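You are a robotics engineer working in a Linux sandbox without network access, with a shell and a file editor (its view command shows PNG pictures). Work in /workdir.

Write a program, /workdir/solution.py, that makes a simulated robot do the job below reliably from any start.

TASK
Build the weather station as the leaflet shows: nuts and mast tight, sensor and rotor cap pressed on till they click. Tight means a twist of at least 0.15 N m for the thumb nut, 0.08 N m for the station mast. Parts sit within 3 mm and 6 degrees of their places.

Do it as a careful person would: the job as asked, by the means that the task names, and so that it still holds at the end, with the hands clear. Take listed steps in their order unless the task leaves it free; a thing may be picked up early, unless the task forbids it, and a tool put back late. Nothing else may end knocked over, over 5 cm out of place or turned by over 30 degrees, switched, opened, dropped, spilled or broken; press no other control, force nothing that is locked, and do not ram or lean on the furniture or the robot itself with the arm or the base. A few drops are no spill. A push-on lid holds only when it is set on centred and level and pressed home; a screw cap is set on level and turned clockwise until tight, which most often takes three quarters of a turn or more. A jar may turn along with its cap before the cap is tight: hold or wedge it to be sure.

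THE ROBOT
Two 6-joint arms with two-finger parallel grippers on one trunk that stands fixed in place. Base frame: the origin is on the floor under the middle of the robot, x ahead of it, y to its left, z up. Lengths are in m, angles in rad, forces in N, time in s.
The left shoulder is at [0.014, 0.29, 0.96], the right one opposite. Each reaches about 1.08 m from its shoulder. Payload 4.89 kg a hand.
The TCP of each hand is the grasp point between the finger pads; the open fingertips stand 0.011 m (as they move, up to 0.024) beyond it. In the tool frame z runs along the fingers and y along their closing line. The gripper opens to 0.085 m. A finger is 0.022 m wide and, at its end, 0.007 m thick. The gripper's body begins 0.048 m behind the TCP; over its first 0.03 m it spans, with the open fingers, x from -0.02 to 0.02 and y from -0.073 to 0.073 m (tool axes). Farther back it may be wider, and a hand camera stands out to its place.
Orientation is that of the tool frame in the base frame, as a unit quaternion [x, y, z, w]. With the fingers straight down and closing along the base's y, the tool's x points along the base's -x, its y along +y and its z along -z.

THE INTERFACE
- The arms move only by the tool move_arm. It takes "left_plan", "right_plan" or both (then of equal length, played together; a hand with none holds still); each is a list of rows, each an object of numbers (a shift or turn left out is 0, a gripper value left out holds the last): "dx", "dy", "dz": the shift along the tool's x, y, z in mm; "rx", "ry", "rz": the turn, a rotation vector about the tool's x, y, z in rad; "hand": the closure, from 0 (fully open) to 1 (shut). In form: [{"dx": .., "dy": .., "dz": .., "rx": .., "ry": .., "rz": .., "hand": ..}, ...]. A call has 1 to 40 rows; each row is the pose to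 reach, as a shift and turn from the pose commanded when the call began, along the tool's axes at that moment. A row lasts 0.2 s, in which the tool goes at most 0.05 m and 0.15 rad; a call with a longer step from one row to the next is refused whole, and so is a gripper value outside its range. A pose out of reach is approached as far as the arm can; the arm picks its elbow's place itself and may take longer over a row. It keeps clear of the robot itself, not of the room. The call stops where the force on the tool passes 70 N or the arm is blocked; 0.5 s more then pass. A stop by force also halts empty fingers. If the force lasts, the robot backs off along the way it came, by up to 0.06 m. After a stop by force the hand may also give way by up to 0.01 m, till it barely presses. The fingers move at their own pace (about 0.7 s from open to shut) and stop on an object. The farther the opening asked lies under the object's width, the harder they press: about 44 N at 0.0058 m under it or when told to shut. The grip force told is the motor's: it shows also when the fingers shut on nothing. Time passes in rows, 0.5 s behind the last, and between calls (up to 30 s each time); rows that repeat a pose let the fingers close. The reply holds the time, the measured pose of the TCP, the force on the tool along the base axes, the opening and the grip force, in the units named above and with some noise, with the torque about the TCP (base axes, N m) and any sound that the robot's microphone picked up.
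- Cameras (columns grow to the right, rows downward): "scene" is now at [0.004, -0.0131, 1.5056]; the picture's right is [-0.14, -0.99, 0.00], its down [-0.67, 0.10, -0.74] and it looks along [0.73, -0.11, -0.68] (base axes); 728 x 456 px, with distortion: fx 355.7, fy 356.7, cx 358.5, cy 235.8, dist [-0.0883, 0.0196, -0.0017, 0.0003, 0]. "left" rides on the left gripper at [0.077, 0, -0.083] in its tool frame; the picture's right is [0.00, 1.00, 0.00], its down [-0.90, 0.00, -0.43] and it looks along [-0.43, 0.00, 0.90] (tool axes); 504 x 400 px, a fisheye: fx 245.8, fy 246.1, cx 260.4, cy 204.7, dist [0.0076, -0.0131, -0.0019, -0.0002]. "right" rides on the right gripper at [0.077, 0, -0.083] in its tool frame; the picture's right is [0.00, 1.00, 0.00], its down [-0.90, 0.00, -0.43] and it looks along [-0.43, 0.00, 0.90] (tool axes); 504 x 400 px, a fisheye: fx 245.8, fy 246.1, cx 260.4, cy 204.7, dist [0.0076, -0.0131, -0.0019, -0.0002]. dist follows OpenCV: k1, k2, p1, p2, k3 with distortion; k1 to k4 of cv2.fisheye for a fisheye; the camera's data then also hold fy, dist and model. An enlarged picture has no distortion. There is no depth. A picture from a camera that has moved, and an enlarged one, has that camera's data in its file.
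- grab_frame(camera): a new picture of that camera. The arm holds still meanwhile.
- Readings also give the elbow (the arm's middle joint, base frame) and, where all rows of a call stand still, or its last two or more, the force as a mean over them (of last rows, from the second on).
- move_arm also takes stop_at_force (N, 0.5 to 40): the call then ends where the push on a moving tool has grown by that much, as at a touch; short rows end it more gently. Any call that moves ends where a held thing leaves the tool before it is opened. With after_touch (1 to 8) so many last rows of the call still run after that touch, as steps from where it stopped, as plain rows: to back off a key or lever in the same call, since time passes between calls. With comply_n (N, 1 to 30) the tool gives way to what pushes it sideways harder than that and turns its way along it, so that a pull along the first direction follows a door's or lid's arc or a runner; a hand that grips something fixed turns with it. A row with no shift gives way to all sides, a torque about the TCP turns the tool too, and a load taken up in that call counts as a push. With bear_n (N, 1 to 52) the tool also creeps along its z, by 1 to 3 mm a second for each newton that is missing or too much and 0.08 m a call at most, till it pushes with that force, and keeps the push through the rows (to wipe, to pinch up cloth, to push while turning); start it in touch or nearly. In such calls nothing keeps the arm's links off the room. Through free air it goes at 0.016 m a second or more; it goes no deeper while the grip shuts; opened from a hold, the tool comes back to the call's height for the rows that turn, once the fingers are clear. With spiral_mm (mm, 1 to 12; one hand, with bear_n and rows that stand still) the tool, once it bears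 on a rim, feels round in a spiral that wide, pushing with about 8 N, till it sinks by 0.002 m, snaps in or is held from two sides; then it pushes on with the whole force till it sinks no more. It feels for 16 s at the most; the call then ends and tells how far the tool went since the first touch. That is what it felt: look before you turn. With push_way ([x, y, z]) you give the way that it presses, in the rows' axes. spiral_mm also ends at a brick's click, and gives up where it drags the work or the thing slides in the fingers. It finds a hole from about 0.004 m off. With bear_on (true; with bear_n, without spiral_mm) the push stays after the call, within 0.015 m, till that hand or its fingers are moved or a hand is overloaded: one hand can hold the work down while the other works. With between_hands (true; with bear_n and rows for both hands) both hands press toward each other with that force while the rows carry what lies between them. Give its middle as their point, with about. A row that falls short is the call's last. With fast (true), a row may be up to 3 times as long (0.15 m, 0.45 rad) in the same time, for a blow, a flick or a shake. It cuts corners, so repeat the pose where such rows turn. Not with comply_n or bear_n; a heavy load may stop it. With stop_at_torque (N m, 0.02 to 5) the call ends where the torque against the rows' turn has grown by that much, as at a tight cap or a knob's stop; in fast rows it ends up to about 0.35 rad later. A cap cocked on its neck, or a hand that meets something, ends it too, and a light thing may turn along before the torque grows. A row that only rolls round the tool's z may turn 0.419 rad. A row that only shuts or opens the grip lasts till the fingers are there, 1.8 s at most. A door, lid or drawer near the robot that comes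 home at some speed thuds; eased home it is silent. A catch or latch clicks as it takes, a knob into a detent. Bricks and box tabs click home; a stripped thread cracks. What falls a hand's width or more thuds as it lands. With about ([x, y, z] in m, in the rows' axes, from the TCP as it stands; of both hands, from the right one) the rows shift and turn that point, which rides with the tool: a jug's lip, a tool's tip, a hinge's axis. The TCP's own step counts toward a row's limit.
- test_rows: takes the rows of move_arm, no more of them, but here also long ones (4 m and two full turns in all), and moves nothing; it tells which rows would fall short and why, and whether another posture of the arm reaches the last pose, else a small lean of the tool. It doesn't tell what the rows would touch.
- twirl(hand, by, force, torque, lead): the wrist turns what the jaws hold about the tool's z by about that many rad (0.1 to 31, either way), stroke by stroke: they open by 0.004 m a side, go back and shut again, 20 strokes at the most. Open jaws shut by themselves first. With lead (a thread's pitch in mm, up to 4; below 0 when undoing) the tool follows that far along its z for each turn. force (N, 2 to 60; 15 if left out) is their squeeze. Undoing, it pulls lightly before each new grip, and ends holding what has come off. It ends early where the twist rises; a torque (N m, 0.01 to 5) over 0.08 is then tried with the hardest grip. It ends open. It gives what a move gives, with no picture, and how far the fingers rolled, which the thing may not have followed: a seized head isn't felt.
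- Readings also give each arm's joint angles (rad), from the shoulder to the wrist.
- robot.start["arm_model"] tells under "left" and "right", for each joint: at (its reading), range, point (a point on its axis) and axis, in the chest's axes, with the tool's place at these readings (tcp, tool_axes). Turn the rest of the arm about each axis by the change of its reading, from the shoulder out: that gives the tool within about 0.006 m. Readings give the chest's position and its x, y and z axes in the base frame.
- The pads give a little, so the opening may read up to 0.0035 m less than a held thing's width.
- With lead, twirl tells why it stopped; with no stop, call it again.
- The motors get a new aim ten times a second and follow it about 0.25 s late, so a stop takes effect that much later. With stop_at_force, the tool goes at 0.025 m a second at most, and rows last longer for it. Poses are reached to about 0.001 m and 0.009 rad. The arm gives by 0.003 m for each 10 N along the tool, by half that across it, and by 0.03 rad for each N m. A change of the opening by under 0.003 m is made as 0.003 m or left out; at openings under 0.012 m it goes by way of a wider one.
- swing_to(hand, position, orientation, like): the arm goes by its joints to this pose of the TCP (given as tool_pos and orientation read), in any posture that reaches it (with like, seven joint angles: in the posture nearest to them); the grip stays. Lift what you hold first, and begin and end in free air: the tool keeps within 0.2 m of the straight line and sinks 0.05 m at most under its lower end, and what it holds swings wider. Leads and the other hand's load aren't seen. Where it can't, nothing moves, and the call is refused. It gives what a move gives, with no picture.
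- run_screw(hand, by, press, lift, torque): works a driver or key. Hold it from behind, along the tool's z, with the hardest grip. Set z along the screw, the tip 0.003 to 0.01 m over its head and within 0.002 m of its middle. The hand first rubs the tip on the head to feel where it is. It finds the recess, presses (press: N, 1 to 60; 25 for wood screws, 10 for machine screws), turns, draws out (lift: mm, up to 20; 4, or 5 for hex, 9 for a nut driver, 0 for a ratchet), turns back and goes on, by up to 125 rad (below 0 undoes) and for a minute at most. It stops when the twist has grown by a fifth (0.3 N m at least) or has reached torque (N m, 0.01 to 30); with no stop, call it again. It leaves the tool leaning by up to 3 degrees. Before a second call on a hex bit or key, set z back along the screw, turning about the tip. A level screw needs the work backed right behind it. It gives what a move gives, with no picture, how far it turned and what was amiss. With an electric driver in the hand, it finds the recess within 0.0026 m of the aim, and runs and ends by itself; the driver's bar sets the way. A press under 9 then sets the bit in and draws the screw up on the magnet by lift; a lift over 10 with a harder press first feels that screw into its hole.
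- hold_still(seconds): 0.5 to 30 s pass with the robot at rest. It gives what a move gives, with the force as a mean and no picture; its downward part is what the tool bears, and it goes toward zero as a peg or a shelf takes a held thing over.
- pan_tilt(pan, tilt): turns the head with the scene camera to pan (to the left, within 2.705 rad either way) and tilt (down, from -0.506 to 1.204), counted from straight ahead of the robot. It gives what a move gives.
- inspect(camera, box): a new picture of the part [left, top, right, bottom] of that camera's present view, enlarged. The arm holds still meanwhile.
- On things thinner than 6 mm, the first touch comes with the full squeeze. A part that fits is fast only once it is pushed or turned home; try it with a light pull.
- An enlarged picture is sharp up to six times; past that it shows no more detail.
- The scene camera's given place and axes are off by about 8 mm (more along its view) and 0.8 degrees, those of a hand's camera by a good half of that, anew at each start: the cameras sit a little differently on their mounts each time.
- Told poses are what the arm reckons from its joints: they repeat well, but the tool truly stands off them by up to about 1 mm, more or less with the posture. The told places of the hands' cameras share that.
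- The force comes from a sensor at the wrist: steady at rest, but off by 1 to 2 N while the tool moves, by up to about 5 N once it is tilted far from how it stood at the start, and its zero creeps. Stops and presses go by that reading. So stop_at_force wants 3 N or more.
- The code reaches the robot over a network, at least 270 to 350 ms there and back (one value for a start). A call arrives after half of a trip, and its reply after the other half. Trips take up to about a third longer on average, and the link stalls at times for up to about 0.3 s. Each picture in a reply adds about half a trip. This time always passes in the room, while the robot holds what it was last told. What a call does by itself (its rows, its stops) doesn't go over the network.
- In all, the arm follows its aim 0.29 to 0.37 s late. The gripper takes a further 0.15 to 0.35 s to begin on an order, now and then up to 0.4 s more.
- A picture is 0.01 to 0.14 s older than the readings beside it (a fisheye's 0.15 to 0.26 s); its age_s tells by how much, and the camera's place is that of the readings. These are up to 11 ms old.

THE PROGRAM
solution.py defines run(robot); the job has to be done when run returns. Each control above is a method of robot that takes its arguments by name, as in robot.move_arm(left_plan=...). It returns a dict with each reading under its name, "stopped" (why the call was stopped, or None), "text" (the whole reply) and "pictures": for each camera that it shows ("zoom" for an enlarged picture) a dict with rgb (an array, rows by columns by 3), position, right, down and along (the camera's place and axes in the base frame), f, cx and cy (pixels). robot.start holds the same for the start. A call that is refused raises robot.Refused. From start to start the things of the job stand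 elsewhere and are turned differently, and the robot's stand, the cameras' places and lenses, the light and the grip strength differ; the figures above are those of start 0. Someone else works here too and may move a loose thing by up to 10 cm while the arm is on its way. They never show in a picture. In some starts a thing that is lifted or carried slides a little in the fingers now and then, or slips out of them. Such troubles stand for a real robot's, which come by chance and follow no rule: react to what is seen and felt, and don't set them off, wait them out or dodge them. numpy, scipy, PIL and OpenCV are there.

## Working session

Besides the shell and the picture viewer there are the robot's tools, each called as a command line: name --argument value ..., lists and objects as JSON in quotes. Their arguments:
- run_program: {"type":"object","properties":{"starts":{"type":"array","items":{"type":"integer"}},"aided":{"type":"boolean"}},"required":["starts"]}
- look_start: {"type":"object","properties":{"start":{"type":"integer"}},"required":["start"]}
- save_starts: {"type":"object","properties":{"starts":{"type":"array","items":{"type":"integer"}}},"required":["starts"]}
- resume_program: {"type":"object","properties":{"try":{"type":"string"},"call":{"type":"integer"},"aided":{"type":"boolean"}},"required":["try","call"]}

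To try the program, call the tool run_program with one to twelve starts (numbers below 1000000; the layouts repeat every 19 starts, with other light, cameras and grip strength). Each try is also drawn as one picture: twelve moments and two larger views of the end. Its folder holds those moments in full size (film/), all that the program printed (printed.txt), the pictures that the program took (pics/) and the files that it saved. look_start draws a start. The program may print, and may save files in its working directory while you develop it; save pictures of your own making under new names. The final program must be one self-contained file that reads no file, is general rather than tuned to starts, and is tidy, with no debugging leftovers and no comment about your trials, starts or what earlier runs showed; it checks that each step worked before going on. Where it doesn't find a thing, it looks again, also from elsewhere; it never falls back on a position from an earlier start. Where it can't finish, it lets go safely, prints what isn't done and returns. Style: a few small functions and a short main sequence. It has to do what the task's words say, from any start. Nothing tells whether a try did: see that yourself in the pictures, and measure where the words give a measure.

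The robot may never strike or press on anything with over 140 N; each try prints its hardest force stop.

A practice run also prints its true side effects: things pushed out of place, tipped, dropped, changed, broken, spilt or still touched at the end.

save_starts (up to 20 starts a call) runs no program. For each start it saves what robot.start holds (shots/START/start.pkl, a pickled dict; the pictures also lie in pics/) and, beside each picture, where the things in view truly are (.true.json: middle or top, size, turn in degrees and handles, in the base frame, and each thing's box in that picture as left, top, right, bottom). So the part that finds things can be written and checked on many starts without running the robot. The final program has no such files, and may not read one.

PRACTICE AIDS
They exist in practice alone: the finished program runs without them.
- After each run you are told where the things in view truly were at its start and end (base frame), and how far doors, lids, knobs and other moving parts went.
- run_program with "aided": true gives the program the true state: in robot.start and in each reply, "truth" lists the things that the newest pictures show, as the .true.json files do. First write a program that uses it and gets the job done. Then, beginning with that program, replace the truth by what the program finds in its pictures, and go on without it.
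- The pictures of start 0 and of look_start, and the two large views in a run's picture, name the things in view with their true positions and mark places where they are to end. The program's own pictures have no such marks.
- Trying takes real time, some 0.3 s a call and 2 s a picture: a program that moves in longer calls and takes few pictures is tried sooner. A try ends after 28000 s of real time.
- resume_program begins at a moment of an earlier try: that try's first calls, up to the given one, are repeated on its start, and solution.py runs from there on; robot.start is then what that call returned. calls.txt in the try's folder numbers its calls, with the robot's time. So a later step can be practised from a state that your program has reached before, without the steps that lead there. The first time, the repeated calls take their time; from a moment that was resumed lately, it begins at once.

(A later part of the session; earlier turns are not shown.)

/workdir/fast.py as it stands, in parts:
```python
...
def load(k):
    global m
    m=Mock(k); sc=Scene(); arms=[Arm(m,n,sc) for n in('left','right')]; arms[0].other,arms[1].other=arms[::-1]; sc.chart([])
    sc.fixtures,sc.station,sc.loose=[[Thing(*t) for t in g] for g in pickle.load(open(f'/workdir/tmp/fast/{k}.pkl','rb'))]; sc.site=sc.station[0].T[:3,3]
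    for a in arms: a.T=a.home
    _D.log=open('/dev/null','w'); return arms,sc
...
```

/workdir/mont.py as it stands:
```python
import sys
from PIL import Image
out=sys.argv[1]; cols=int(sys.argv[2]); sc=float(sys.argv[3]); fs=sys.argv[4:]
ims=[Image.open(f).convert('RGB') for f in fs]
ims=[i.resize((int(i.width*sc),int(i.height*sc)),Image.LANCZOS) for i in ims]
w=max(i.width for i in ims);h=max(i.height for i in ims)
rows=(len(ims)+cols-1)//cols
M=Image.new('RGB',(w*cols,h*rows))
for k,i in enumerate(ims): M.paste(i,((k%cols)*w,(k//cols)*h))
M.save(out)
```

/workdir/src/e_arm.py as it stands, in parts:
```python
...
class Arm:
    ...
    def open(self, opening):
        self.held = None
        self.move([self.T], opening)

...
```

run_program --starts '[267,269,271,273,275,277,279,280,282,284]'

```text
start 267: the program ran to its end; ended at 1875 s after 614 calls; force stops 0; side effects: none; picture: runs/033_start267/film.png
truly, at the start (base frame, m): station foot middle [0.691, -0.13, 0.802], turned -97.0 degrees; shield louvre middle [0.716, 0.037, 0.747], turned -5.0 degrees; shield louvre middle [0.683, 0.349, 0.747], turned 71.0 degrees; shield roof middle [0.861, -0.032, 0.753], turned 142.0 degrees; shield spacer middle [0.675, 0.125, 0.748], turned -15.0 degrees; shield spacer middle [1.031, 0.082, 0.748], turned 156.0 degrees; shield spacer middle [0.828, 0.148, 0.756], turned -165.0 degrees; shield spacer middle [0.967, 0.215, 0.748], turned 81.0 degrees; shield spacer middle [0.839, 0.064, 0.748], turned 53.0 degrees; shield spacer middle [0.838, 0.358, 0.748], turned -146.0 degrees; wind vane middle [1.005, -0.061, 0.754], turned -112.0 degrees; spindle collar middle [0.917, -0.286, 0.749], turned 62.0 degrees; rotor hub middle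 [0.825, -0.231, 0.748], turned 141.0 degrees; wind cup middle [0.671, -0.266, 0.747], turned -112.0 degrees; wind cup middle [0.738, -0.617, 0.747], turned 75.0 degrees; wind cup middle [0.665, -0.516, 0.75], turned -113.0 degrees
truly, at the end (base frame, m): station foot middle [0.69, -0.13, 0.802], turned -97.0 degrees; shield louvre middle [0.691, -0.129, 0.802], turned -96.0 degrees; shield louvre middle [0.69, -0.13, 0.821], turned 83.0 degrees; shield roof middle [0.691, -0.129, 0.846], turned -97.0 degrees; shield spacer middle [0.685, -0.167, 0.798], turned -6.0 degrees; shield spacer middle [0.686, -0.168, 0.817], turned -100.0 degrees; shield spacer middle [0.695, -0.092, 0.817], turned -169.0 degrees; shield spacer middle [0.696, -0.092, 0.836], turned 67.0 degrees; shield spacer middle [0.695, -0.092, 0.798], turned 65.0 degrees; shield spacer middle [0.686, -0.167, 0.836], turned -161.0 degrees; wind vane middle [0.693, -0.115, 0.913], turned -98.0 degrees; spindle collar middle [0.691, -0.128, 0.926], turned 65.0 degrees; rotor hub middle [0.691, -0.128, 0.943], turned 139.0 degrees; wind cup middle [0.679, -0.168, 0.954], turned -101.0 degrees; wind cup middle [0.662, -0.098, 0.954], turned 139.0 degrees; wind cup middle [0.731, -0.119, 0.954], turned 19.0 degrees
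Trying again: the spacer slipped.
Trying again: the cup slipped.
The weather station is built.

start 269: the program ran to its end; ended at 2071 s after 674 calls; force stops 0; side effects: none; picture: runs/033_start269/film.png
truly, at the start (base frame, m): station foot middle [0.868, -0.176, 0.802], turned -86.0 degrees; shield louvre middle [0.695, 0.046, 0.747], turned 89.0 degrees; shield louvre middle [0.702, -0.136, 0.747], turned 161.0 degrees; shield roof middle [0.878, 0.022, 0.753], turned -98.0 degrees; shield spacer middle [0.629, 0.264, 0.748], turned 3.0 degrees; shield spacer middle [0.941, -0.003, 0.748], turned -137.0 degrees; shield spacer middle [0.817, -0.034, 0.748], turned -82.0 degrees; shield spacer middle [0.78, -0.056, 0.748], turned -132.0 degrees; shield spacer middle [0.642, 0.299, 0.748], turned -126.0 degrees; shield spacer middle [0.985, -0.001, 0.748], turned 46.0 degrees; wind vane middle [0.967, -0.525, 0.754], turned 150.0 degrees; spindle collar middle [0.741, -0.245, 0.749], turned 12.0 degrees; rotor hub middle [0.653, -0.293, 0.748], turned 162.0 degrees; wind cup middle [0.728, -0.578, 0.747], turned 70.0 degrees; wind cup middle [0.961, -0.219, 0.747], turned -95.0 degrees; wind cup middle [0.952, -0.395, 0.747], turned -175.0 degrees
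truly, at the end (base frame, m): station foot middle [0.685, -0.134, 0.802], turned -85.0 degrees; shield louvre middle [0.685, -0.135, 0.802], turned 95.0 degrees; shield louvre middle [0.686, -0.134, 0.821], turned 95.0 degrees; shield roof middle [0.685, -0.134, 0.846], turned -86.0 degrees; shield spacer middle [0.681, -0.097, 0.836], turned -10.0 degrees; shield spacer middle [0.681, -0.096, 0.817], turned -154.0 degrees; shield spacer middle [0.688, -0.172, 0.836], turned -103.0 degrees; shield spacer middle [0.688, -0.172, 0.817], turned 28.0 degrees; wind vane middle [0.684, -0.12, 0.913], turned -86.0 degrees; spindle collar middle [0.685, -0.134, 0.926], turned 12.0 degrees; rotor hub middle [0.685, -0.134, 0.943], turned 152.0 degrees; wind cup middle [0.65, -0.111, 0.954], turned 152.0 degrees; wind cup middle [0.682, -0.175, 0.954], turned -88.0 degrees; wind cup middle [0.722, -0.115, 0.954], turned 32.0 degrees; air sensor middle [0.685, -0.134, 0.807], turned 132.0 degrees; thumb nut middle [0.688, -0.172, 0.854], turned 23.0 degrees
Trying again: the vane slipped.
Trying again: the cap is no longer there.
The weather station is built.

start 271: the program ran to its end; ended at 2090 s after 690 calls; force stops 0; side effects: none; picture: runs/033_start271/film.png
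truly, at the start (base frame, m): station foot middle [0.838, -0.168, 0.802], turned -179.0 degrees; shield louvre middle [0.71, -0.015, 0.747], turned -94.0 degrees; shield louvre middle [0.8, -0.023, 0.747], turned -99.0 degrees; shield roof middle [0.88, -0.015, 0.753], turned -90.0 degrees; shield spacer middle [0.682, -0.23, 0.748], turned 64.0 degrees; shield spacer middle [0.637, -0.087, 0.748], turned -77.0 degrees; shield spacer middle [0.974, -0.035, 0.748], turned 20.0 degrees; shield spacer middle [0.703, 0.076, 0.748], turned -111.0 degrees; shield spacer middle [0.886, 0.277, 0.748], turned -78.0 degrees; shield spacer middle [0.784, 0.234, 0.748], turned 178.0 degrees; wind vane middle [0.757, -0.306, 0.754], turned 42.0 degrees; spindle collar middle [0.793, -0.661, 0.749], turned 69.0 degrees; rotor hub middle [0.72, -0.683, 0.748], turned 86.0 degrees; wind cup middle [0.979, -0.516, 0.747], turned -25.0 degrees; wind cup middle [0.748, -0.533, 0.756], turned -178.0 degrees; wind cup middle [0.953, -0.292, 0.748], turned -123.0 degrees
truly, at the end (base frame, m): station foot middle [0.7, -0.12, 0.802], turned -179.0 degrees; shield louvre middle [0.7, -0.12, 0.802], turned -179.0 degrees; shield louvre middle [0.7, -0.12, 0.821], turned -179.0 degrees; shield roof middle [0.701, -0.12, 0.846], turned -179.0 degrees; shield spacer middle [0.738, -0.12, 0.798], turned 87.0 degrees; shield spacer middle [0.662, -0.12, 0.798], turned -94.0 degrees; shield spacer middle [0.738, -0.119, 0.817], turned -3.0 degrees; shield spacer middle [0.663, -0.12, 0.836], turned -126.0 degrees; shield spacer middle [0.738, -0.119, 0.836], turned -65.0 degrees; shield spacer middle [0.662, -0.12, 0.817], turned 174.0 degrees; wind vane middle [0.714, -0.12, 0.913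], turned -180.0 degrees; spindle collar middle [0.7, -0.12, 0.926], turned 72.0 degrees; rotor hub middle [0.701, -0.12, 0.943], turned -180.0 degrees; wind cup middle [0.725, -0.087, 0.954], turned 60.0 degrees; wind cup middle [0.718, -0.158, 0.954], turned -60.0 degrees; wind cup middle [0.66, -0.117, 0.954], turned -180.0 degrees
Trying again: the louvre slipped.
Trying again: the cap slipped.
The weather station is built.

start 273: the program ran to its end; ended at 2087 s after 722 calls; force stops 0; side effects: none; picture: runs/033_start273/film.png
truly, at the start (base frame, m): station foot middle [0.905, -0.267, 0.802], turned -4.0 degrees; shield louvre middle [0.683, -0.209, 0.747], turned -179.0 degrees; shield louvre middle [0.859, 0.248, 0.747], turned -1.0 degrees; shield roof middle [0.852, -0.057, 0.753], turned -101.0 degrees; shield spacer middle [0.678, -0.031, 0.748], turned 79.0 degrees; shield spacer middle [0.754, 0.038, 0.756], turned -94.0 degrees; shield spacer middle [1.012, -0.037, 0.748], turned 153.0 degrees; shield spacer middle [0.818, -0.166, 0.748], turned 165.0 degrees; shield spacer middle [0.961, -0.135, 0.748], turned -79.0 degrees; shield spacer middle [0.778, -0.135, 0.748], turned 85.0 degrees; wind vane middle [0.706, -0.323, 0.754], turned 177.0 degrees; spindle collar middle [0.702, -0.274, 0.749], turned 160.0 degrees; rotor hub middle [0.856, -0.761, 0.748], turned 15.0 degrees; wind cup middle [0.676, -0.257, 0.747], turned 14.0 degrees; wind cup middle [0.721, -0.117, 0.748], turned 122.0 degrees; wind cup middle [0.923, -0.658, 0.747], turned -17.0 degrees
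truly, at the end (base frame, m): station foot middle [0.686, -0.075, 0.802], turned 86.0 degrees; shield louvre middle [0.687, -0.074, 0.802], turned -94.0 degrees; shield louvre middle [0.687, -0.074, 0.821], turned -94.0 degrees; shield roof middle [0.687, -0.076, 0.846], turned -94.0 degrees; shield spacer middle [0.689, -0.037, 0.817], turned 108.0 degrees; shield spacer middle [0.689, -0.036, 0.798], turned -94.0 degrees; shield spacer middle [0.689, -0.038, 0.836], turned 171.0 degrees; shield spacer middle [0.684, -0.113, 0.817], turned -176.0 degrees; shield spacer middle [0.684, -0.113, 0.836], turned -61.0 degrees; shield spacer middle [0.684, -0.112, 0.798], turned 86.0 degrees; wind vane middle [0.685, -0.09, 0.913], turned 86.0 degrees; spindle collar middle [0.687, -0.075, 0.926], turned -145.0 degrees; rotor hub middle [0.686, -0.076, 0.943], turned 88.0 degrees; wind cup middle [0.692, -0.035, 0.954], turned 88.0 degrees; wind cup middle [0.648, -0.091, 0.954], turned -152.0 degrees; wind cup middle [0.719, -0.101, 0.954], turned -32.0 degrees
Trying again: the cup slipped.
Trying again: the cup was not between the fingers.
The weather station is built.

start 275: the program ran to its end; ended at 1973 s after 664 calls; force stops 0; side effects: none; picture: runs/033_start275/film.png
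truly, at the start (base frame, m): station foot middle [0.887, -0.15, 0.802], turned -91.0 degrees; shield louvre middle [0.697, 0.037, 0.747], turned -73.0 degrees; shield louvre middle [0.804, 0.021, 0.747], turned -86.0 degrees; shield roof middle [1.006, 0.126, 0.753], turned 35.0 degrees; shield spacer middle [0.636, 0.146, 0.748], turned 21.0 degrees; shield spacer middle [0.891, 0.186, 0.748], turned -129.0 degrees; shield spacer middle [0.74, 0.174, 0.756], turned 56.0 degrees; shield spacer middle [0.66, 0.229, 0.748], turned -147.0 degrees; shield spacer middle [0.669, 0.304, 0.748], turned 17.0 degrees; shield spacer middle [0.817, 0.187, 0.756], turned 147.0 degrees; wind vane middle [0.929, -0.34, 0.762], turned 135.0 degrees; spindle collar middle [0.915, -0.523, 0.757], turned -97.0 degrees; rotor hub middle [0.731, -0.223, 0.748], turned -13.0 degrees; wind cup middle [0.721, -0.636, 0.747], turned -59.0 degrees; wind cup middle [0.637, -0.208, 0.747], turned -71.0 degrees; wind cup middle [0.664, -0.487, 0.748], turned -83.0 degrees
truly, at the end (base frame, m): station foot middle [0.685, -0.061, 0.802], turned -90.0 degrees; shield louvre middle [0.685, -0.06, 0.821], turned -90.0 degrees; shield louvre middle [0.685, -0.06, 0.802], turned -90.0 degrees; shield roof middle [0.685, -0.06, 0.846], turned 90.0 degrees; shield spacer middle [0.684, -0.023, 0.798], turned 5.0 degrees; shield spacer middle [0.685, -0.023, 0.836], turned -115.0 degrees; shield spacer middle [0.684, -0.098, 0.798], turned 37.0 degrees; shield spacer middle [0.685, -0.098, 0.817], turned -147.0 degrees; shield spacer middle [0.684, -0.098, 0.836], turned 21.0 degrees; shield spacer middle [0.684, -0.022, 0.817], turned 109.0 degrees; wind vane middle [0.685, -0.046, 0.913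], turned -89.0 degrees; spindle collar middle [0.685, -0.06, 0.926], turned -70.0 degrees; rotor hub middle [0.685, -0.06, 0.943], turned 28.0 degrees; wind cup middle [0.652, -0.035, 0.954], turned 148.0 degrees; wind cup middle [0.679, -0.101, 0.954], turned -92.0 degrees; wind cup middle [0.723, -0.044, 0.954], turned 28.0 degrees
Trying again: the nut is no longer there.
Trying again: the vane slipped.
The weather station is built.

start 277: the program ran to its end; ended at 1918 s after 636 calls; force stops 0; side effects: none; picture: runs/033_start277/film.png
truly, at the start (base frame, m): station foot middle [0.955, -0.195, 0.802], turned 160.0 degrees; shield louvre middle [0.727, 0.005, 0.747], turned -160.0 degrees; shield louvre middle [0.858, 0.029, 0.747], turned -90.0 degrees; shield roof middle [0.978, 0.05, 0.753], turned -180.0 degrees; shield spacer middle [0.818, -0.074, 0.748], turned 138.0 degrees; shield spacer middle [0.958, 0.133, 0.748], turned -159.0 degrees; shield spacer middle [0.879, 0.129, 0.756], turned -114.0 degrees; shield spacer middle [0.705, 0.168, 0.748], turned 25.0 degrees; shield spacer middle [0.837, 0.327, 0.748], turned -51.0 degrees; shield spacer middle [0.935, -0.053, 0.748], turned -121.0 degrees; wind vane middle [0.771, -0.458, 0.762], turned -98.0 degrees; spindle collar middle [0.812, -0.265, 0.749], turned 123.0 degrees; rotor hub middle [0.905, -0.499, 0.756], turned 104.0 degrees; wind cup middle [0.748, -0.217, 0.747], turned -64.0 degrees; wind cup middle [0.855, -0.664, 0.748], turned -55.0 degrees; wind cup middle [0.964, -0.459, 0.747], turned -115.0 degrees
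truly, at the end (base frame, m): station foot middle [0.76, 0.015, 0.802], turned -178.0 degrees; shield louvre middle [0.761, 0.016, 0.802], turned -178.0 degrees; shield louvre middle [0.761, 0.016, 0.821], turned 2.0 degrees; shield roof middle [0.761, 0.015, 0.846], turned -178.0 degrees; shield spacer middle [0.799, 0.017, 0.836], turned -156.0 degrees; shield spacer middle [0.799, 0.017, 0.817], turned -113.0 degrees; shield spacer middle [0.723, 0.014, 0.798], turned 12.0 degrees; shield spacer middle [0.723, 0.014, 0.817], turned -116.0 degrees; wind vane middle [0.775, 0.016, 0.913], turned -178.0 degrees; spindle collar middle [0.761, 0.015, 0.926], turned 107.0 degrees; rotor hub middle [0.761, 0.015, 0.943], turned -180.0 degrees; wind cup middle [0.719, 0.019, 0.954], turned -180.0 degrees; wind cup middle [0.785, 0.049, 0.954], turned 60.0 degrees; wind cup middle [0.778, -0.022, 0.954], turned -60.0 degrees; air sensor middle [0.76, 0.015, 0.807], turned 107.0 degrees; thumb nut middle [0.722, 0.014, 0.854], turned 61.0 degrees
The weather station is built.

start 279: the program ran to its end; ended at 2245 s after 714 calls; force stops 0; side effects: none; picture: runs/033_start279/film.png
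truly, at the start (base frame, m): station foot middle [0.941, -0.219, 0.802], turned 171.0 degrees; shield louvre middle [0.776, -0.006, 0.747], turned -77.0 degrees; shield louvre middle [0.762, -0.231, 0.747], turned 95.0 degrees; shield roof middle [0.904, -0.009, 0.753], turned -28.0 degrees; shield spacer middle [0.786, -0.141, 0.748], turned -172.0 degrees; shield spacer middle [0.686, -0.147, 0.748], turned -10.0 degrees; shield spacer middle [0.688, 0.224, 0.748], turned -163.0 degrees; shield spacer middle [0.742, 0.085, 0.756], turned -171.0 degrees; shield spacer middle [0.738, 0.18, 0.756], turned 170.0 degrees; shield spacer middle [0.834, 0.302, 0.748], turned 63.0 degrees; wind vane middle [0.792, -0.623, 0.76], turned 116.0 degrees; spindle collar middle [0.964, -0.32, 0.749], turned -98.0 degrees; rotor hub middle [0.912, -0.548, 0.748], turned 120.0 degrees; wind cup middle [0.73, -0.644, 0.747], turned 166.0 degrees; wind cup middle [0.657, -0.529, 0.753], turned 54.0 degrees; wind cup middle [0.679, -0.284, 0.748], turned -41.0 degrees
truly, at the end (base frame, m): station foot middle [0.715, -0.029, 0.802], turned -167.0 degrees; shield louvre middle [0.714, -0.029, 0.821], turned -167.0 degrees; shield louvre middle [0.714, -0.029, 0.802], turned 13.0 degrees; shield roof middle [0.715, -0.029, 0.846], turned 13.0 degrees; shield spacer middle [0.751, -0.02, 0.817], turned 179.0 degrees; shield spacer middle [0.678, -0.038, 0.798], turned -130.0 degrees; shield spacer middle [0.752, -0.02, 0.836], turned -180.0 degrees; shield spacer middle [0.752, -0.021, 0.798], turned -155.0 degrees; shield spacer middle [0.677, -0.038, 0.817], turned 131.0 degrees; shield spacer middle [0.678, -0.038, 0.836], turned 52.0 degrees; wind vane middle [0.729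, -0.026, 0.913], turned -166.0 degrees; spindle collar middle [0.715, -0.029, 0.926], turned -94.0 degrees; rotor hub middle [0.716, -0.029, 0.943], turned -166.0 degrees; wind cup middle [0.731, 0.009, 0.954], turned 74.0 degrees; wind cup middle [0.741, -0.062, 0.954], turned -46.0 degrees; wind cup middle [0.675, -0.036, 0.954], turned -166.0 degrees
Trying again: the sensor slipped.
Trying again: the cup slipped.
Trying again: the cup was not between the fingers.
The weather station is built.

start 280: the program ran to its end; ended at 2187 s after 740 calls; force stops 0; side effects: none; picture: runs/033_start280/film.png
truly, at the start (base frame, m): station foot middle [0.839, -0.07, 0.802], turned 83.0 degrees; shield louvre middle [0.673, 0.037, 0.747], turned -98.0 degrees; shield louvre middle [0.979, -0.072, 0.747], turned 95.0 degrees; shield roof middle [1.067, 0.1, 0.753], turned -70.0 degrees; shield spacer middle [0.811, 0.068, 0.748], turned -169.0 degrees; shield spacer middle [0.93, 0.065, 0.748], turned -53.0 degrees; shield spacer middle [0.744, 0.024, 0.748], turned 172.0 degrees; shield spacer middle [0.873, 0.073, 0.748], turned -22.0 degrees; shield spacer middle [0.831, 0.186, 0.756], turned 152.0 degrees; shield spacer middle [0.734, -0.061, 0.748], turned 48.0 degrees; wind vane middle [0.973, -0.229, 0.754], turned 115.0 degrees; spindle collar middle [0.733, -0.253, 0.749], turned 17.0 degrees; rotor hub middle [0.689, -0.187, 0.748], turned -128.0 degrees; wind cup middle [0.857, -0.291, 0.747], turned -164.0 degrees; wind cup middle [0.649, -0.375, 0.748], turned 82.0 degrees; wind cup middle [0.772, -0.215, 0.747], turned -91.0 degrees
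truly, at the end (base frame, m): station foot middle [0.7, 0.046, 0.802], turned -8.0 degrees; shield louvre middle [0.7, 0.045, 0.821], turned -8.0 degrees; shield louvre middle [0.701, 0.046, 0.802], turned 172.0 degrees; shield roof middle [0.699, 0.045, 0.846], turned -7.0 degrees; shield spacer middle [0.662, 0.051, 0.836], turned -42.0 degrees; shield spacer middle [0.738, 0.041, 0.836], turned -169.0 degrees; shield spacer middle [0.662, 0.051, 0.817], turned -30.0 degrees; shield spacer middle [0.737, 0.041, 0.817], turned 108.0 degrees; shield spacer middle [0.663, 0.051, 0.798], turned 50.0 degrees; wind vane middle [0.686, 0.049, 0.913], turned -16.0 degrees; spindle collar middle [0.7, 0.045, 0.926], turned -52.0 degrees; rotor hub middle [0.699, 0.045, 0.943], turned -131.0 degrees; wind cup middle [0.69, 0.086, 0.954], turned 109.0 degrees; wind cup middle [0.669, 0.017, 0.954], turned -131.0 degrees; wind cup middle [0.739, 0.033, 0.954], turned -11.0 degrees; air sensor middle [0.7, 0.046, 0.807], turned -97.0 degrees
Trying again: the foot slipped.
Trying again: the spacer slipped.
Trying again: the collar slipped.
Trying again: the cup was not between the fingers.
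Trying again: the cup slipped.
The weather station is built.

start 282: the program ran to its end; ended at 2230 s after 744 calls; force stops 0; side effects: wx cup0 on the floor; picture: runs/033_start282/film.png
truly, at the start (base frame, m): station foot middle [0.79, -0.235, 0.802], turned 13.0 degrees; shield louvre middle [0.737, -0.077, 0.747], turned -82.0 degrees; shield louvre middle [0.869, -0.087, 0.747], turned 150.0 degrees; shield roof middle [1.009, 0.029, 0.753], turned 93.0 degrees; shield spacer middle [0.94, 0.014, 0.747], turned -159.0 degrees; shield spacer middle [0.948, 0.211, 0.748], turned 86.0 degrees; shield spacer middle [0.837, 0.004, 0.747], turned 176.0 degrees; shield spacer middle [0.886, 0.053, 0.756], turned 151.0 degrees; shield spacer middle [0.841, 0.21, 0.748], turned 124.0 degrees; shield spacer middle [0.889, 0.103, 0.756], turned -92.0 degrees; wind vane middle [0.998, -0.35, 0.754], turned -111.0 degrees; spindle collar middle [0.763, -0.73, 0.749], turned -96.0 degrees; rotor hub middle [0.9, -0.374, 0.748], turned 122.0 degrees; wind cup middle [0.688, -0.526, 0.747], turned 108.0 degrees; wind cup middle [0.954, -0.694, 0.748], turned -119.0 degrees; wind cup middle [0.799, -0.373, 0.747], turned -56.0 degrees
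truly, at the end (base frame, m): station foot middle [0.745, -0.091, 0.802], turned 103.0 degrees; shield louvre middle [0.745, -0.09, 0.821], turned 103.0 degrees; shield louvre middle [0.745, -0.091, 0.802], turned 103.0 degrees; shield roof middle [0.746, -0.091, 0.846], turned 103.0 degrees; shield spacer middle [0.736, -0.053, 0.798], turned 96.0 degrees; shield spacer middle [0.753, -0.128, 0.836], turned 15.0 degrees; shield spacer middle [0.737, -0.054, 0.836], turned -115.0 degrees; shield spacer middle [0.754, -0.128, 0.798], turned 128.0 degrees; shield spacer middle [0.737, -0.054, 0.817], turned 115.0 degrees; shield spacer middle [0.755, -0.128, 0.817], turned -96.0 degrees; wind vane middle [0.744, -0.106, 0.913], turned 83.0 degrees; spindle collar middle [0.746, -0.092, 0.926], turned -97.0 degrees; rotor hub middle [0.746, -0.092, 0.943], turned -20.0 degrees; wind cup middle [0.989, 0.304, 0.008], turned 140.0 degrees; wind cup middle [0.712, -0.115, 0.954], turned -140.0 degrees; wind cup middle [0.742, -0.05, 0.954], turned 100.0 degrees
Trying again: the spacer slipped.
Trying again: the cup slipped.
Not finished: no cup is to be found. Not yet put on: cup, cap.

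start 284: the program ran to its end; ended at 1844 s after 619 calls; force stops 0; side effects: none; picture: runs/033_start284/film.png
truly, at the start (base frame, m): station foot middle [0.919, -0.241, 0.802], turned 160.0 degrees; shield louvre middle [0.644, 0.259, 0.747], turned -99.0 degrees; shield louvre middle [0.724, -0.216, 0.747], turned 102.0 degrees; shield roof middle [0.941, 0.036, 0.753], turned 4.0 degrees; shield spacer middle [0.768, 0.267, 0.748], turned -77.0 degrees; shield spacer middle [0.792, -0.211, 0.748], turned -17.0 degrees; shield spacer middle [0.652, 0.016, 0.748], turned -150.0 degrees; shield spacer middle [0.746, 0.162, 0.756], turned 14.0 degrees; shield spacer middle [0.822, -0.04, 0.748], turned -111.0 degrees; shield spacer middle [1.047, 0.057, 0.748], turned -132.0 degrees; wind vane middle [0.901, -0.537, 0.76], turned -176.0 degrees; spindle collar middle [0.773, -0.313, 0.749], turned -136.0 degrees; rotor hub middle [0.945, -0.385, 0.748], turned -151.0 degrees; wind cup middle [0.955, -0.472, 0.748], turned 39.0 degrees; wind cup middle [0.861, -0.671, 0.747], turned 27.0 degrees; wind cup middle [0.975, -0.605, 0.747], turned 92.0 degrees
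truly, at the end (base frame, m): station foot middle [0.7, -0.076, 0.802], turned -177.0 degrees; shield louvre middle [0.7, -0.076, 0.821], turned -177.0 degrees; shield louvre middle [0.7, -0.076, 0.802], turned -177.0 degrees; shield roof middle [0.701, -0.076, 0.846], turned 3.0 degrees; shield spacer middle [0.739, -0.074, 0.836], turned -93.0 degrees; shield spacer middle [0.739, -0.074, 0.817], turned -19.0 degrees; shield spacer middle [0.738, -0.075, 0.798], turned -139.0 degrees; shield spacer middle [0.663, -0.078, 0.817], turned -4.0 degrees; shield spacer middle [0.662, -0.078, 0.798], turned -121.0 degrees; shield spacer middle [0.663, -0.078, 0.836], turned -142.0 degrees; wind vane middle [0.715, -0.075, 0.913], turned -177.0 degrees; spindle collar middle [0.701, -0.076, 0.926], turned -128.0 degrees; rotor hub middle [0.701, -0.076, 0.943], turned -176.0 degrees; wind cup middle [0.66, -0.075, 0.954], turned -176.0 degrees; wind cup middle [0.723, -0.041, 0.954], turned 64.0 degrees; wind cup middle [0.721, -0.113, 0.954], turned -56.0 degrees
The weather station is built.
```

```bash
cd /workdir && cmp solution.py old/final_033.py; ls runs/033_start282 runs/033_start282/film; ls runs/033_start282/pics | wc -l; cat runs/033_start282/printed.txt; grep -n -i -E "left the|thud|slip" runs/033_start282/calls.txt | cut -c1-300 | head -20; sed -n 1,5p runs/033_start282/calls.txt | cut -c1-300
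```

```text
runs/033_start282:
calls.txt
film
film.png
pics
printed.txt
solution.py

runs/033_start282/film:
00_0s.png
01_62s.png
02_110s.png
03_184s.png
04_299s.png
05_478s.png
06_665s.png
07_970s.png
08_1256s.png
09_1572s.png
10_1841s.png
11_2230s.png
472
Trying again: the spacer slipped.
Trying again: the cup slipped.
Not finished: no cup is to be found. Not yet put on: cup, cap.
1 2.5 s move_arm
2 7.5 s move_arm
3 7.8 s inspect
4 12.4 s move_arm
5 18.2 s move_arm
```

View /workdir/runs/033_start282/film.png

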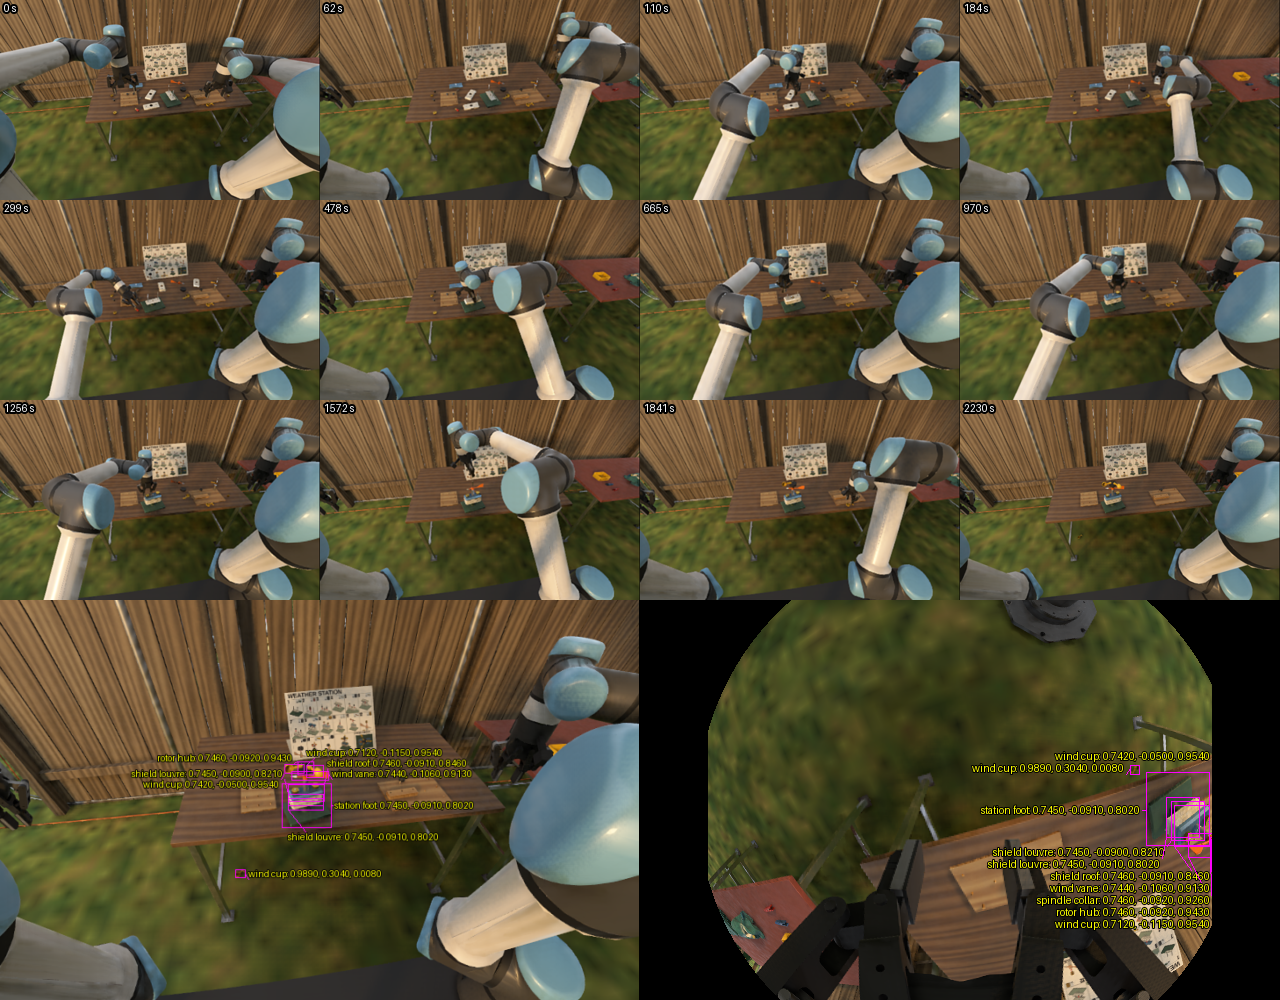

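```bash
cd /workdir && ls runs/033_start282/pics | sed -n 1,4p; python - <<'EOF'
import json,glob,re
calls=[l.split() for l in open('/workdir/runs/033_start282/calls.txt')]
fs=sorted(glob.glob('/workdir/runs/033_start282/pics/*.json'))
print(json.load(open(fs[-1])))
for f in fs[-75:]:
    d=json.load(open(f)); print(f.split('/')[-1],[round(x,3) for x in d['position']],[round(x,2) for x in d['along']],d.get('t'))
EOF
awk '$2>1380 && $2<1720' runs/033_start282/calls.txt | awk '{printf "%s:%s:%s ",$1,$2,substr($4,1,4)}'; cat replay.py | head -40
```

```text
000_left.json
000_left.png
000_right.json
000_right.png
{'position': [0.654, 0.4968, 1.0904], 'right': [1.0, 0.0067, 0.0], 'down': [0.0053, -0.8002, 0.5997], 'along': [0.004, -0.5997, -0.8002], 'f': 541.2, 'cx': 254.6, 'cy': 420.0, 'age_s': 0.211}
600_zoom.json [0.725, 0.304, 0.906] [0.1, -0.7, -0.71] None
602_zoom.json [0.725, 0.001, 1.085] [0.1, -0.42, -0.9] None
612_zoom.json [0.726, -0.001, 1.087] [0.09, -0.41, -0.91] None
621_zoom.json [0.727, -0.0, 1.109] [0.09, -0.4, -0.91] None
623_zoom.json [0.735, -0.1, 1.174] [-0.21, -0.12, -0.97] None
627_zoom.json [0.687, -0.526, 1.047] [0.25, -0.0, -0.97] None
629_zoom.json [0.592, -0.526, 0.918] [0.68, 0.0, -0.74] None
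632_zoom.json [0.658, -0.431, 0.885] [0.16, -0.47, -0.87] None
639_zoom.json [0.623, 0.201, 0.898] [0.68, 0.35, -0.64] None
641_zoom.json [0.756, 0.3, 0.953] [-0.02, -0.54, -0.84] None
649_zoom.json [0.74, 0.286, 0.921] [-0.02, -0.55, -0.84] None
653_zoom.json [0.746, -0.089, 1.169] [0.07, 0.27, -0.96] None
656_zoom.json [0.735, 0.002, 1.149] [-0.07, -0.24, -0.97] None
658_zoom.json [0.735, -0.1, 1.175] [-0.21, -0.12, -0.97] None
660_zoom.json [0.768, 0.026, 1.141] [-0.19, -0.73, -0.66] None
663_zoom.json [0.955, -0.692, 1.047] [-0.07, 0.24, -0.97] None
665_zoom.json [0.888, -0.759, 0.918] [0.48, 0.48, -0.73] None
667_zoom.json [0.839, -0.763, 0.84] [0.71, 0.39, -0.58] None
675_zoom.json [0.684, 0.152, 0.932] [0.18, 0.49, -0.85] None
677_zoom.json [0.684, 0.249, 0.964] [0.42, -0.06, -0.91] None
685_zoom.json [0.697, 0.237, 0.931] [0.39, -0.12, -0.91] None
687_zoom.json [0.673, -0.15, 1.086] [0.32, 0.27, -0.91] None
692_zoom.json [0.674, -0.149, 1.109] [0.32, 0.26, -0.91] None
694_zoom.json [0.759, -0.096, 1.174] [0.06, 0.23, -0.97] None
697_zoom.json [0.88, -0.698, 1.119] [-0.0, 0.24, -0.97] None
699_zoom.json [1.0, -0.621, 1.103] [0.04, -0.03, -1.0] None
701_zoom.json [0.88, -0.499, 1.119] [-0.17, 0.17, -0.97] None
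703_zoom.json [1.028, -0.447, 1.11] [-0.04, 0.04, -1.0] None
705_zoom.json [0.681, -0.7, 1.119] [-0.06, 0.23, -0.97] None
707_zoom.json [0.681, -0.499, 1.119] [-0.12, 0.21, -0.97] None
709_zoom.json [0.88, -0.299, 1.12] [-0.17, 0.17, -0.97] None
711_zoom.json [1.015, -0.262, 1.112] [-0.04, 0.02, -1.0] None
713_zoom.json [0.679, -0.3, 1.118] [-0.21, 0.12, -0.97] None
715_zoom.json [0.88, -0.1, 1.119] [-0.23, 0.06, -0.97] None
717_zoom.json [0.972, -0.07, 1.102] [0.05, -0.01, -1.0] None
720_zoom.json [0.68, -0.099, 1.119] [-0.23, 0.06, -0.97] None
724_zoom.json [0.879, 0.1, 1.121] [-0.17, -0.17, -0.97] None
726_zoom.json [0.972, 0.071, 1.104] [0.05, 0.01, -1.0] None
728_zoom.json [0.68, 0.1, 1.12] [-0.24, -0.06, -0.97] None
730_zoom.json [0.881, 0.299, 1.121] [-0.21, -0.12, -0.97] None
732_zoom.json [1.015, 0.263, 1.113] [-0.04, -0.03, -1.0] None
734_zoom.json [0.679, 0.302, 1.119] [-0.21, -0.12, -0.97] None
738_zoom.json [0.854, -0.646, 1.072] [0.65, 0.17, -0.74] None
740_zoom.json [0.816, -0.801, 1.054] [0.75, 0.0, -0.66] None
742_zoom.json [0.831, -0.747, 1.09] [0.0, 0.6, -0.8] None
744_zoom.json [0.739, -0.958, 1.073] [0.33, 0.59, -0.74] None
746_zoom.json [0.902, -0.529, 1.073] [0.48, 0.48, -0.73] None
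748_zoom.json [0.83, -0.547, 1.09] [0.0, 0.6, -0.8] None
750_zoom.json [0.902, -0.329, 1.073] [0.48, 0.48, -0.73] None
752_zoom.json [0.831, -0.347, 1.089] [-0.0, 0.6, -0.8] None
755_zoom.json [0.814, -0.001, 1.055] [0.74, 0.0, -0.67] None
757_zoom.json [0.725, -0.104, 1.091] [0.43, 0.42, -0.8] None
759_zoom.json [0.855, 0.154, 1.074] [0.65, 0.17, -0.74] None
761_zoom.json [0.83, 0.051, 1.09] [-0.0, 0.6, -0.8] None
764_zoom.json [0.855, -0.501, 1.089] [0.0, -0.6, -0.8] None
766_zoom.json [0.903, -0.498, 1.053] [0.53, -0.53, -0.67] None
768_zoom.json [0.855, -0.702, 1.089] [-0.0, -0.6, -0.8] None
771_zoom.json [0.882, -0.677, 1.031] [0.57, -0.57, -0.59] None
773_zoom.json [0.855, -0.301, 1.089] [-0.0, -0.6, -0.8] None
775_zoom.json [0.898, -0.359, 1.073] [0.58, -0.34, -0.74] None
777_zoom.json [0.655, -0.501, 1.089] [0.0, -0.6, -0.8] None
779_zoom.json [0.656, -0.668, 1.073] [-0.0, -0.68, -0.74] None
781_zoom.json [0.655, -0.301, 1.09] [0.0, -0.6, -0.8] None
783_zoom.json [0.856, -0.102, 1.09] [-0.0, -0.6, -0.8] None
785_zoom.json [0.879, -0.202, 1.074] [0.65, -0.18, -0.74] None
787_zoom.json [0.654, -0.103, 1.089] [0.0, -0.6, -0.8] None
789_zoom.json [0.727, 0.079, 1.072] [0.48, -0.48, -0.73] None
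791_zoom.json [0.84, -0.05, 1.054] [0.75, -0.01, -0.66] None
793_zoom.json [0.655, 0.098, 1.091] [0.0, -0.6, -0.8] None
796_zoom.json [0.854, 0.298, 1.089] [-0.0, -0.6, -0.8] None
798_zoom.json [0.903, 0.302, 1.054] [0.52, -0.53, -0.67] None
800_zoom.json [0.655, 0.298, 1.09] [0.0, -0.6, -0.8] None
802_zoom.json [0.855, 0.499, 1.09] [0.0, -0.6, -0.8] None
804_zoom.json [0.897, 0.441, 1.074] [0.58, -0.34, -0.74] None
806_zoom.json [0.654, 0.497, 1.09] [0.0, -0.6, -0.8] None
435:1416.2:twir 436:1484.6:twir 437:1486.3:move 438:1488.5:move 439:1492.7:move 440:1495.0:move 441:1496.8:move 442:1498.2:hold 443:1499.5:hold 444:1500.9:hold 445:1502.7:move 446:1504.0:hold 447:1505.3:hold 448:1506.7:hold 449:1508.5:move 450:1509.8:hold 451:1511.1:hold 452:1512.5:hold 453:1514.3:move 454:1515.6:hold 455:1516.9:hold 456:1518.2:hold 457:1519.6:move 458:1521.6:move 459:1525.6:move 460:1525.9:insp 461:1530.2:move 462:1530.5:insp 463:1535.1:move 464:1535.4:insp 465:1542.1:move 466:1542.4:insp 467:1544.5:move 468:1547.2:move 469:1548.9:move 470:1550.9:move 471:1556.8:move 472:1558.0:move 473:1558.3:insp 474:1560.4:move 475:1566.9:move 476:1568.6:move 477:1571.6:move 478:1572.0:insp 479:1574.9:move 480:1575.2:insp 481:1580.3:move 482:1580.6:insp 483:1584.0:move 484:1584.4:insp 485:1591.4:move 486:1591.8:insp 487:1593.8:move 488:1596.4:move 489:1598.2:move 490:1600.2:move 491:1606.1:move 492:1606.5:insp 493:1608.5:move 494:1614.1:move 495:1615.7:move 496:1618.3:move 497:1618.7:insp 498:1621.2:move 499:1621.5:insp 500:1625.2:move 501:1625.5:insp 502:1628.9:move 503:1629.2:insp 504:1635.5:move 505:1635.8:insp 506:1637.9:move 507:1640.5:move 508:1642.8:move 509:1644.8:move 510:1649.0:move 511:1649.4:insp 512:1651.4:move 513:1656.7:move 514:1658.3:move 515:1660.7:move 516:1661.0:insp 517:1664.0:move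 518:1664.3:insp 519:1668.2:move 520:1668.6:insp 521:1671.8:move 522:1672.1:insp 523:1676.8:move 524:1677.2:insp 525:1679.3:move 526:1681.9:move 527:1683.7:move 528:1685.7:move 529:1691.8:move 530:1695.0:move 531:1695.3:insp 532:1699.8:move 533:1700.1:insp 534:1702.2:move 535:1704.8:move 536:1706.9:move 537:1708.5:move 538:1710.7:move 539:1716.6:move 540:1718.6:move 541:1718.9:insp "replay a recorded run with its own program, to make snap.pkl"
import sys,pickle,cv2
d=sys.argv[1]
src=open(d+'/solution.py').read().split('# ================= development footer')[0]
exec(compile(src,'sol','exec')); exec(open('/workdir/dev.py').read())
class R:
    class Refused(Exception): pass
    def __init__(s):
        s.f=open(d+'/rec.pkl','rb'); s.start=pickle.load(s.f)[2]
    def __getattr__(s,k):
        def f(**kw):
            c,a,r=pickle.load(s.f); assert c==k,(c,k)
            if isinstance(r,str): raise s.Refused(r)
            for p in r['pictures'].values(): p['rgb']=cv2.imdecode(p['rgb'],1)
            return r
        return f
run(R(),'/tmp/replay.txt',None,d+'/snap.pkl')
```

```bash
cd /workdir && P=runs/033_start282/pics; ls $P | awk -F_ '$1>=630 && $1<=660' | grep png | tr '\n' ' '; python mont.py tmp/a.png 3 0.5 $P/639_zoom.png $P/641_zoom.png $P/649_zoom.png $P/653_zoom.png $P/656_zoom.png $P/658_zoom.png; awk '$2>1790 && $2<1900' runs/033_start282/calls.txt | awk '{printf "%s:%s:%s ",$1,$2,substr($4,1,4)}'
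```

```text
632_zoom.png 639_zoom.png 641_zoom.png 649_zoom.png 653_zoom.png 656_zoom.png 658_zoom.png 660_zoom.png 555:1793.9:move 556:1795.9:move 557:1809.1:move 558:1810.7:move 559:1812.7:move 560:1814.9:move 561:1815.3:insp 562:1819.4:move 563:1819.7:insp 564:1826.0:move 565:1827.4:move 566:1830.8:move 567:1831.1:insp 568:1834.1:move 569:1834.5:insp 570:1840.7:move 571:1841.0:insp 572:1843.0:move 573:1845.6:move 574:1848.1:move 575:1850.1:move 576:1856.2:move 577:1857.8:move 578:1858.1:insp 579:1862.8:move 580:1863.2:insp 581:1865.1:move 582:1867.7:move 583:1869.3:move 584:1870.9:move 585:1873.0:move 586:1878.9:move 587:1880.9:move 588:1881.2:insp 589:1884.4:move 590:1889.6:move 591:1894.6:move 592:1894.9:insp 
```

View /workdir/tmp/a.png

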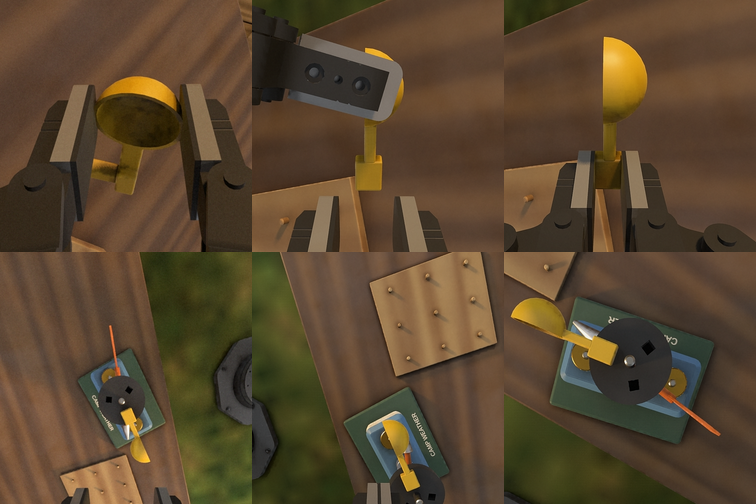

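```bash
cd /workdir && F=""; for s in 267 269 271 273 275 277 279 280 284; do F="$F $(ls runs/033_start$s/pics/*_zoom.png | sort | tail -1)"; done; echo $F; python mont.py tmp/a.png 3 0.7 $F; python - <<'EOF'
from PIL import Image
ims=[]
for s in (267,269,271,273,275,277,279,280,284):
    im=Image.open(f'/workdir/runs/033_start{s}/film/'+sorted(__import__('os').listdir(f'/workdir/runs/033_start{s}/film'))[-1]); ims.append(im)
print(ims[0].size)
EOF
cat chk.py | head -40
```

```text
runs/033_start267/pics/669_zoom.png runs/033_start269/pics/730_zoom.png runs/033_start271/pics/747_zoom.png runs/033_start273/pics/779_zoom.png runs/033_start275/pics/720_zoom.png runs/033_start277/pics/693_zoom.png runs/033_start279/pics/773_zoom.png runs/033_start280/pics/799_zoom.png runs/033_start284/pics/675_zoom.png
(640, 400)
"python chk.py BATCH: clicks, torques and contacts of each try"
import sys,glob,re
exec(open('/workdir/lib.py').read())
for d in sorted(glob.glob(f'/workdir/runs/{sys.argv[1]}_*')):
    L=open(d+'/log.txt').read(); calls=[c for c in stream(d+'/rec.pkl') if not isinstance(c[2],str)]
    hs=[c[2] for c in calls if c[0]=='hold_still']; side='left' if re.findall(r"\[twirl (\w+)",L)[-1]=='left' else 'right'
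    tz=np.array([r[side+'_wrist_torque'][2] for r in hs]); tz=tz[:len(tz)//3*3].reshape(-1,3).mean(1)
    F=max(norm(c[2].get(s+'_ft_force') or [0]) for c in calls for s in('left','right'))
    print(d[-8:],'snaps',L.count('heard: snap'),'nut stops',L.count('< twirl -> the twist at the wrist rose'),'hard',L.count('< twirl -> it turns too hard'),'mast tz',(tz-tz[0]).round(2).tolist(),'leant',L.count('leant'),'spirals',L.count('spiral_mm'),'maxF',round(F),'relays',L.count('> relay'),'rakes',L.count('> rake'),'refused',L.count('REFUSED'),'noroute',L.count('NO ROUTE'))
```

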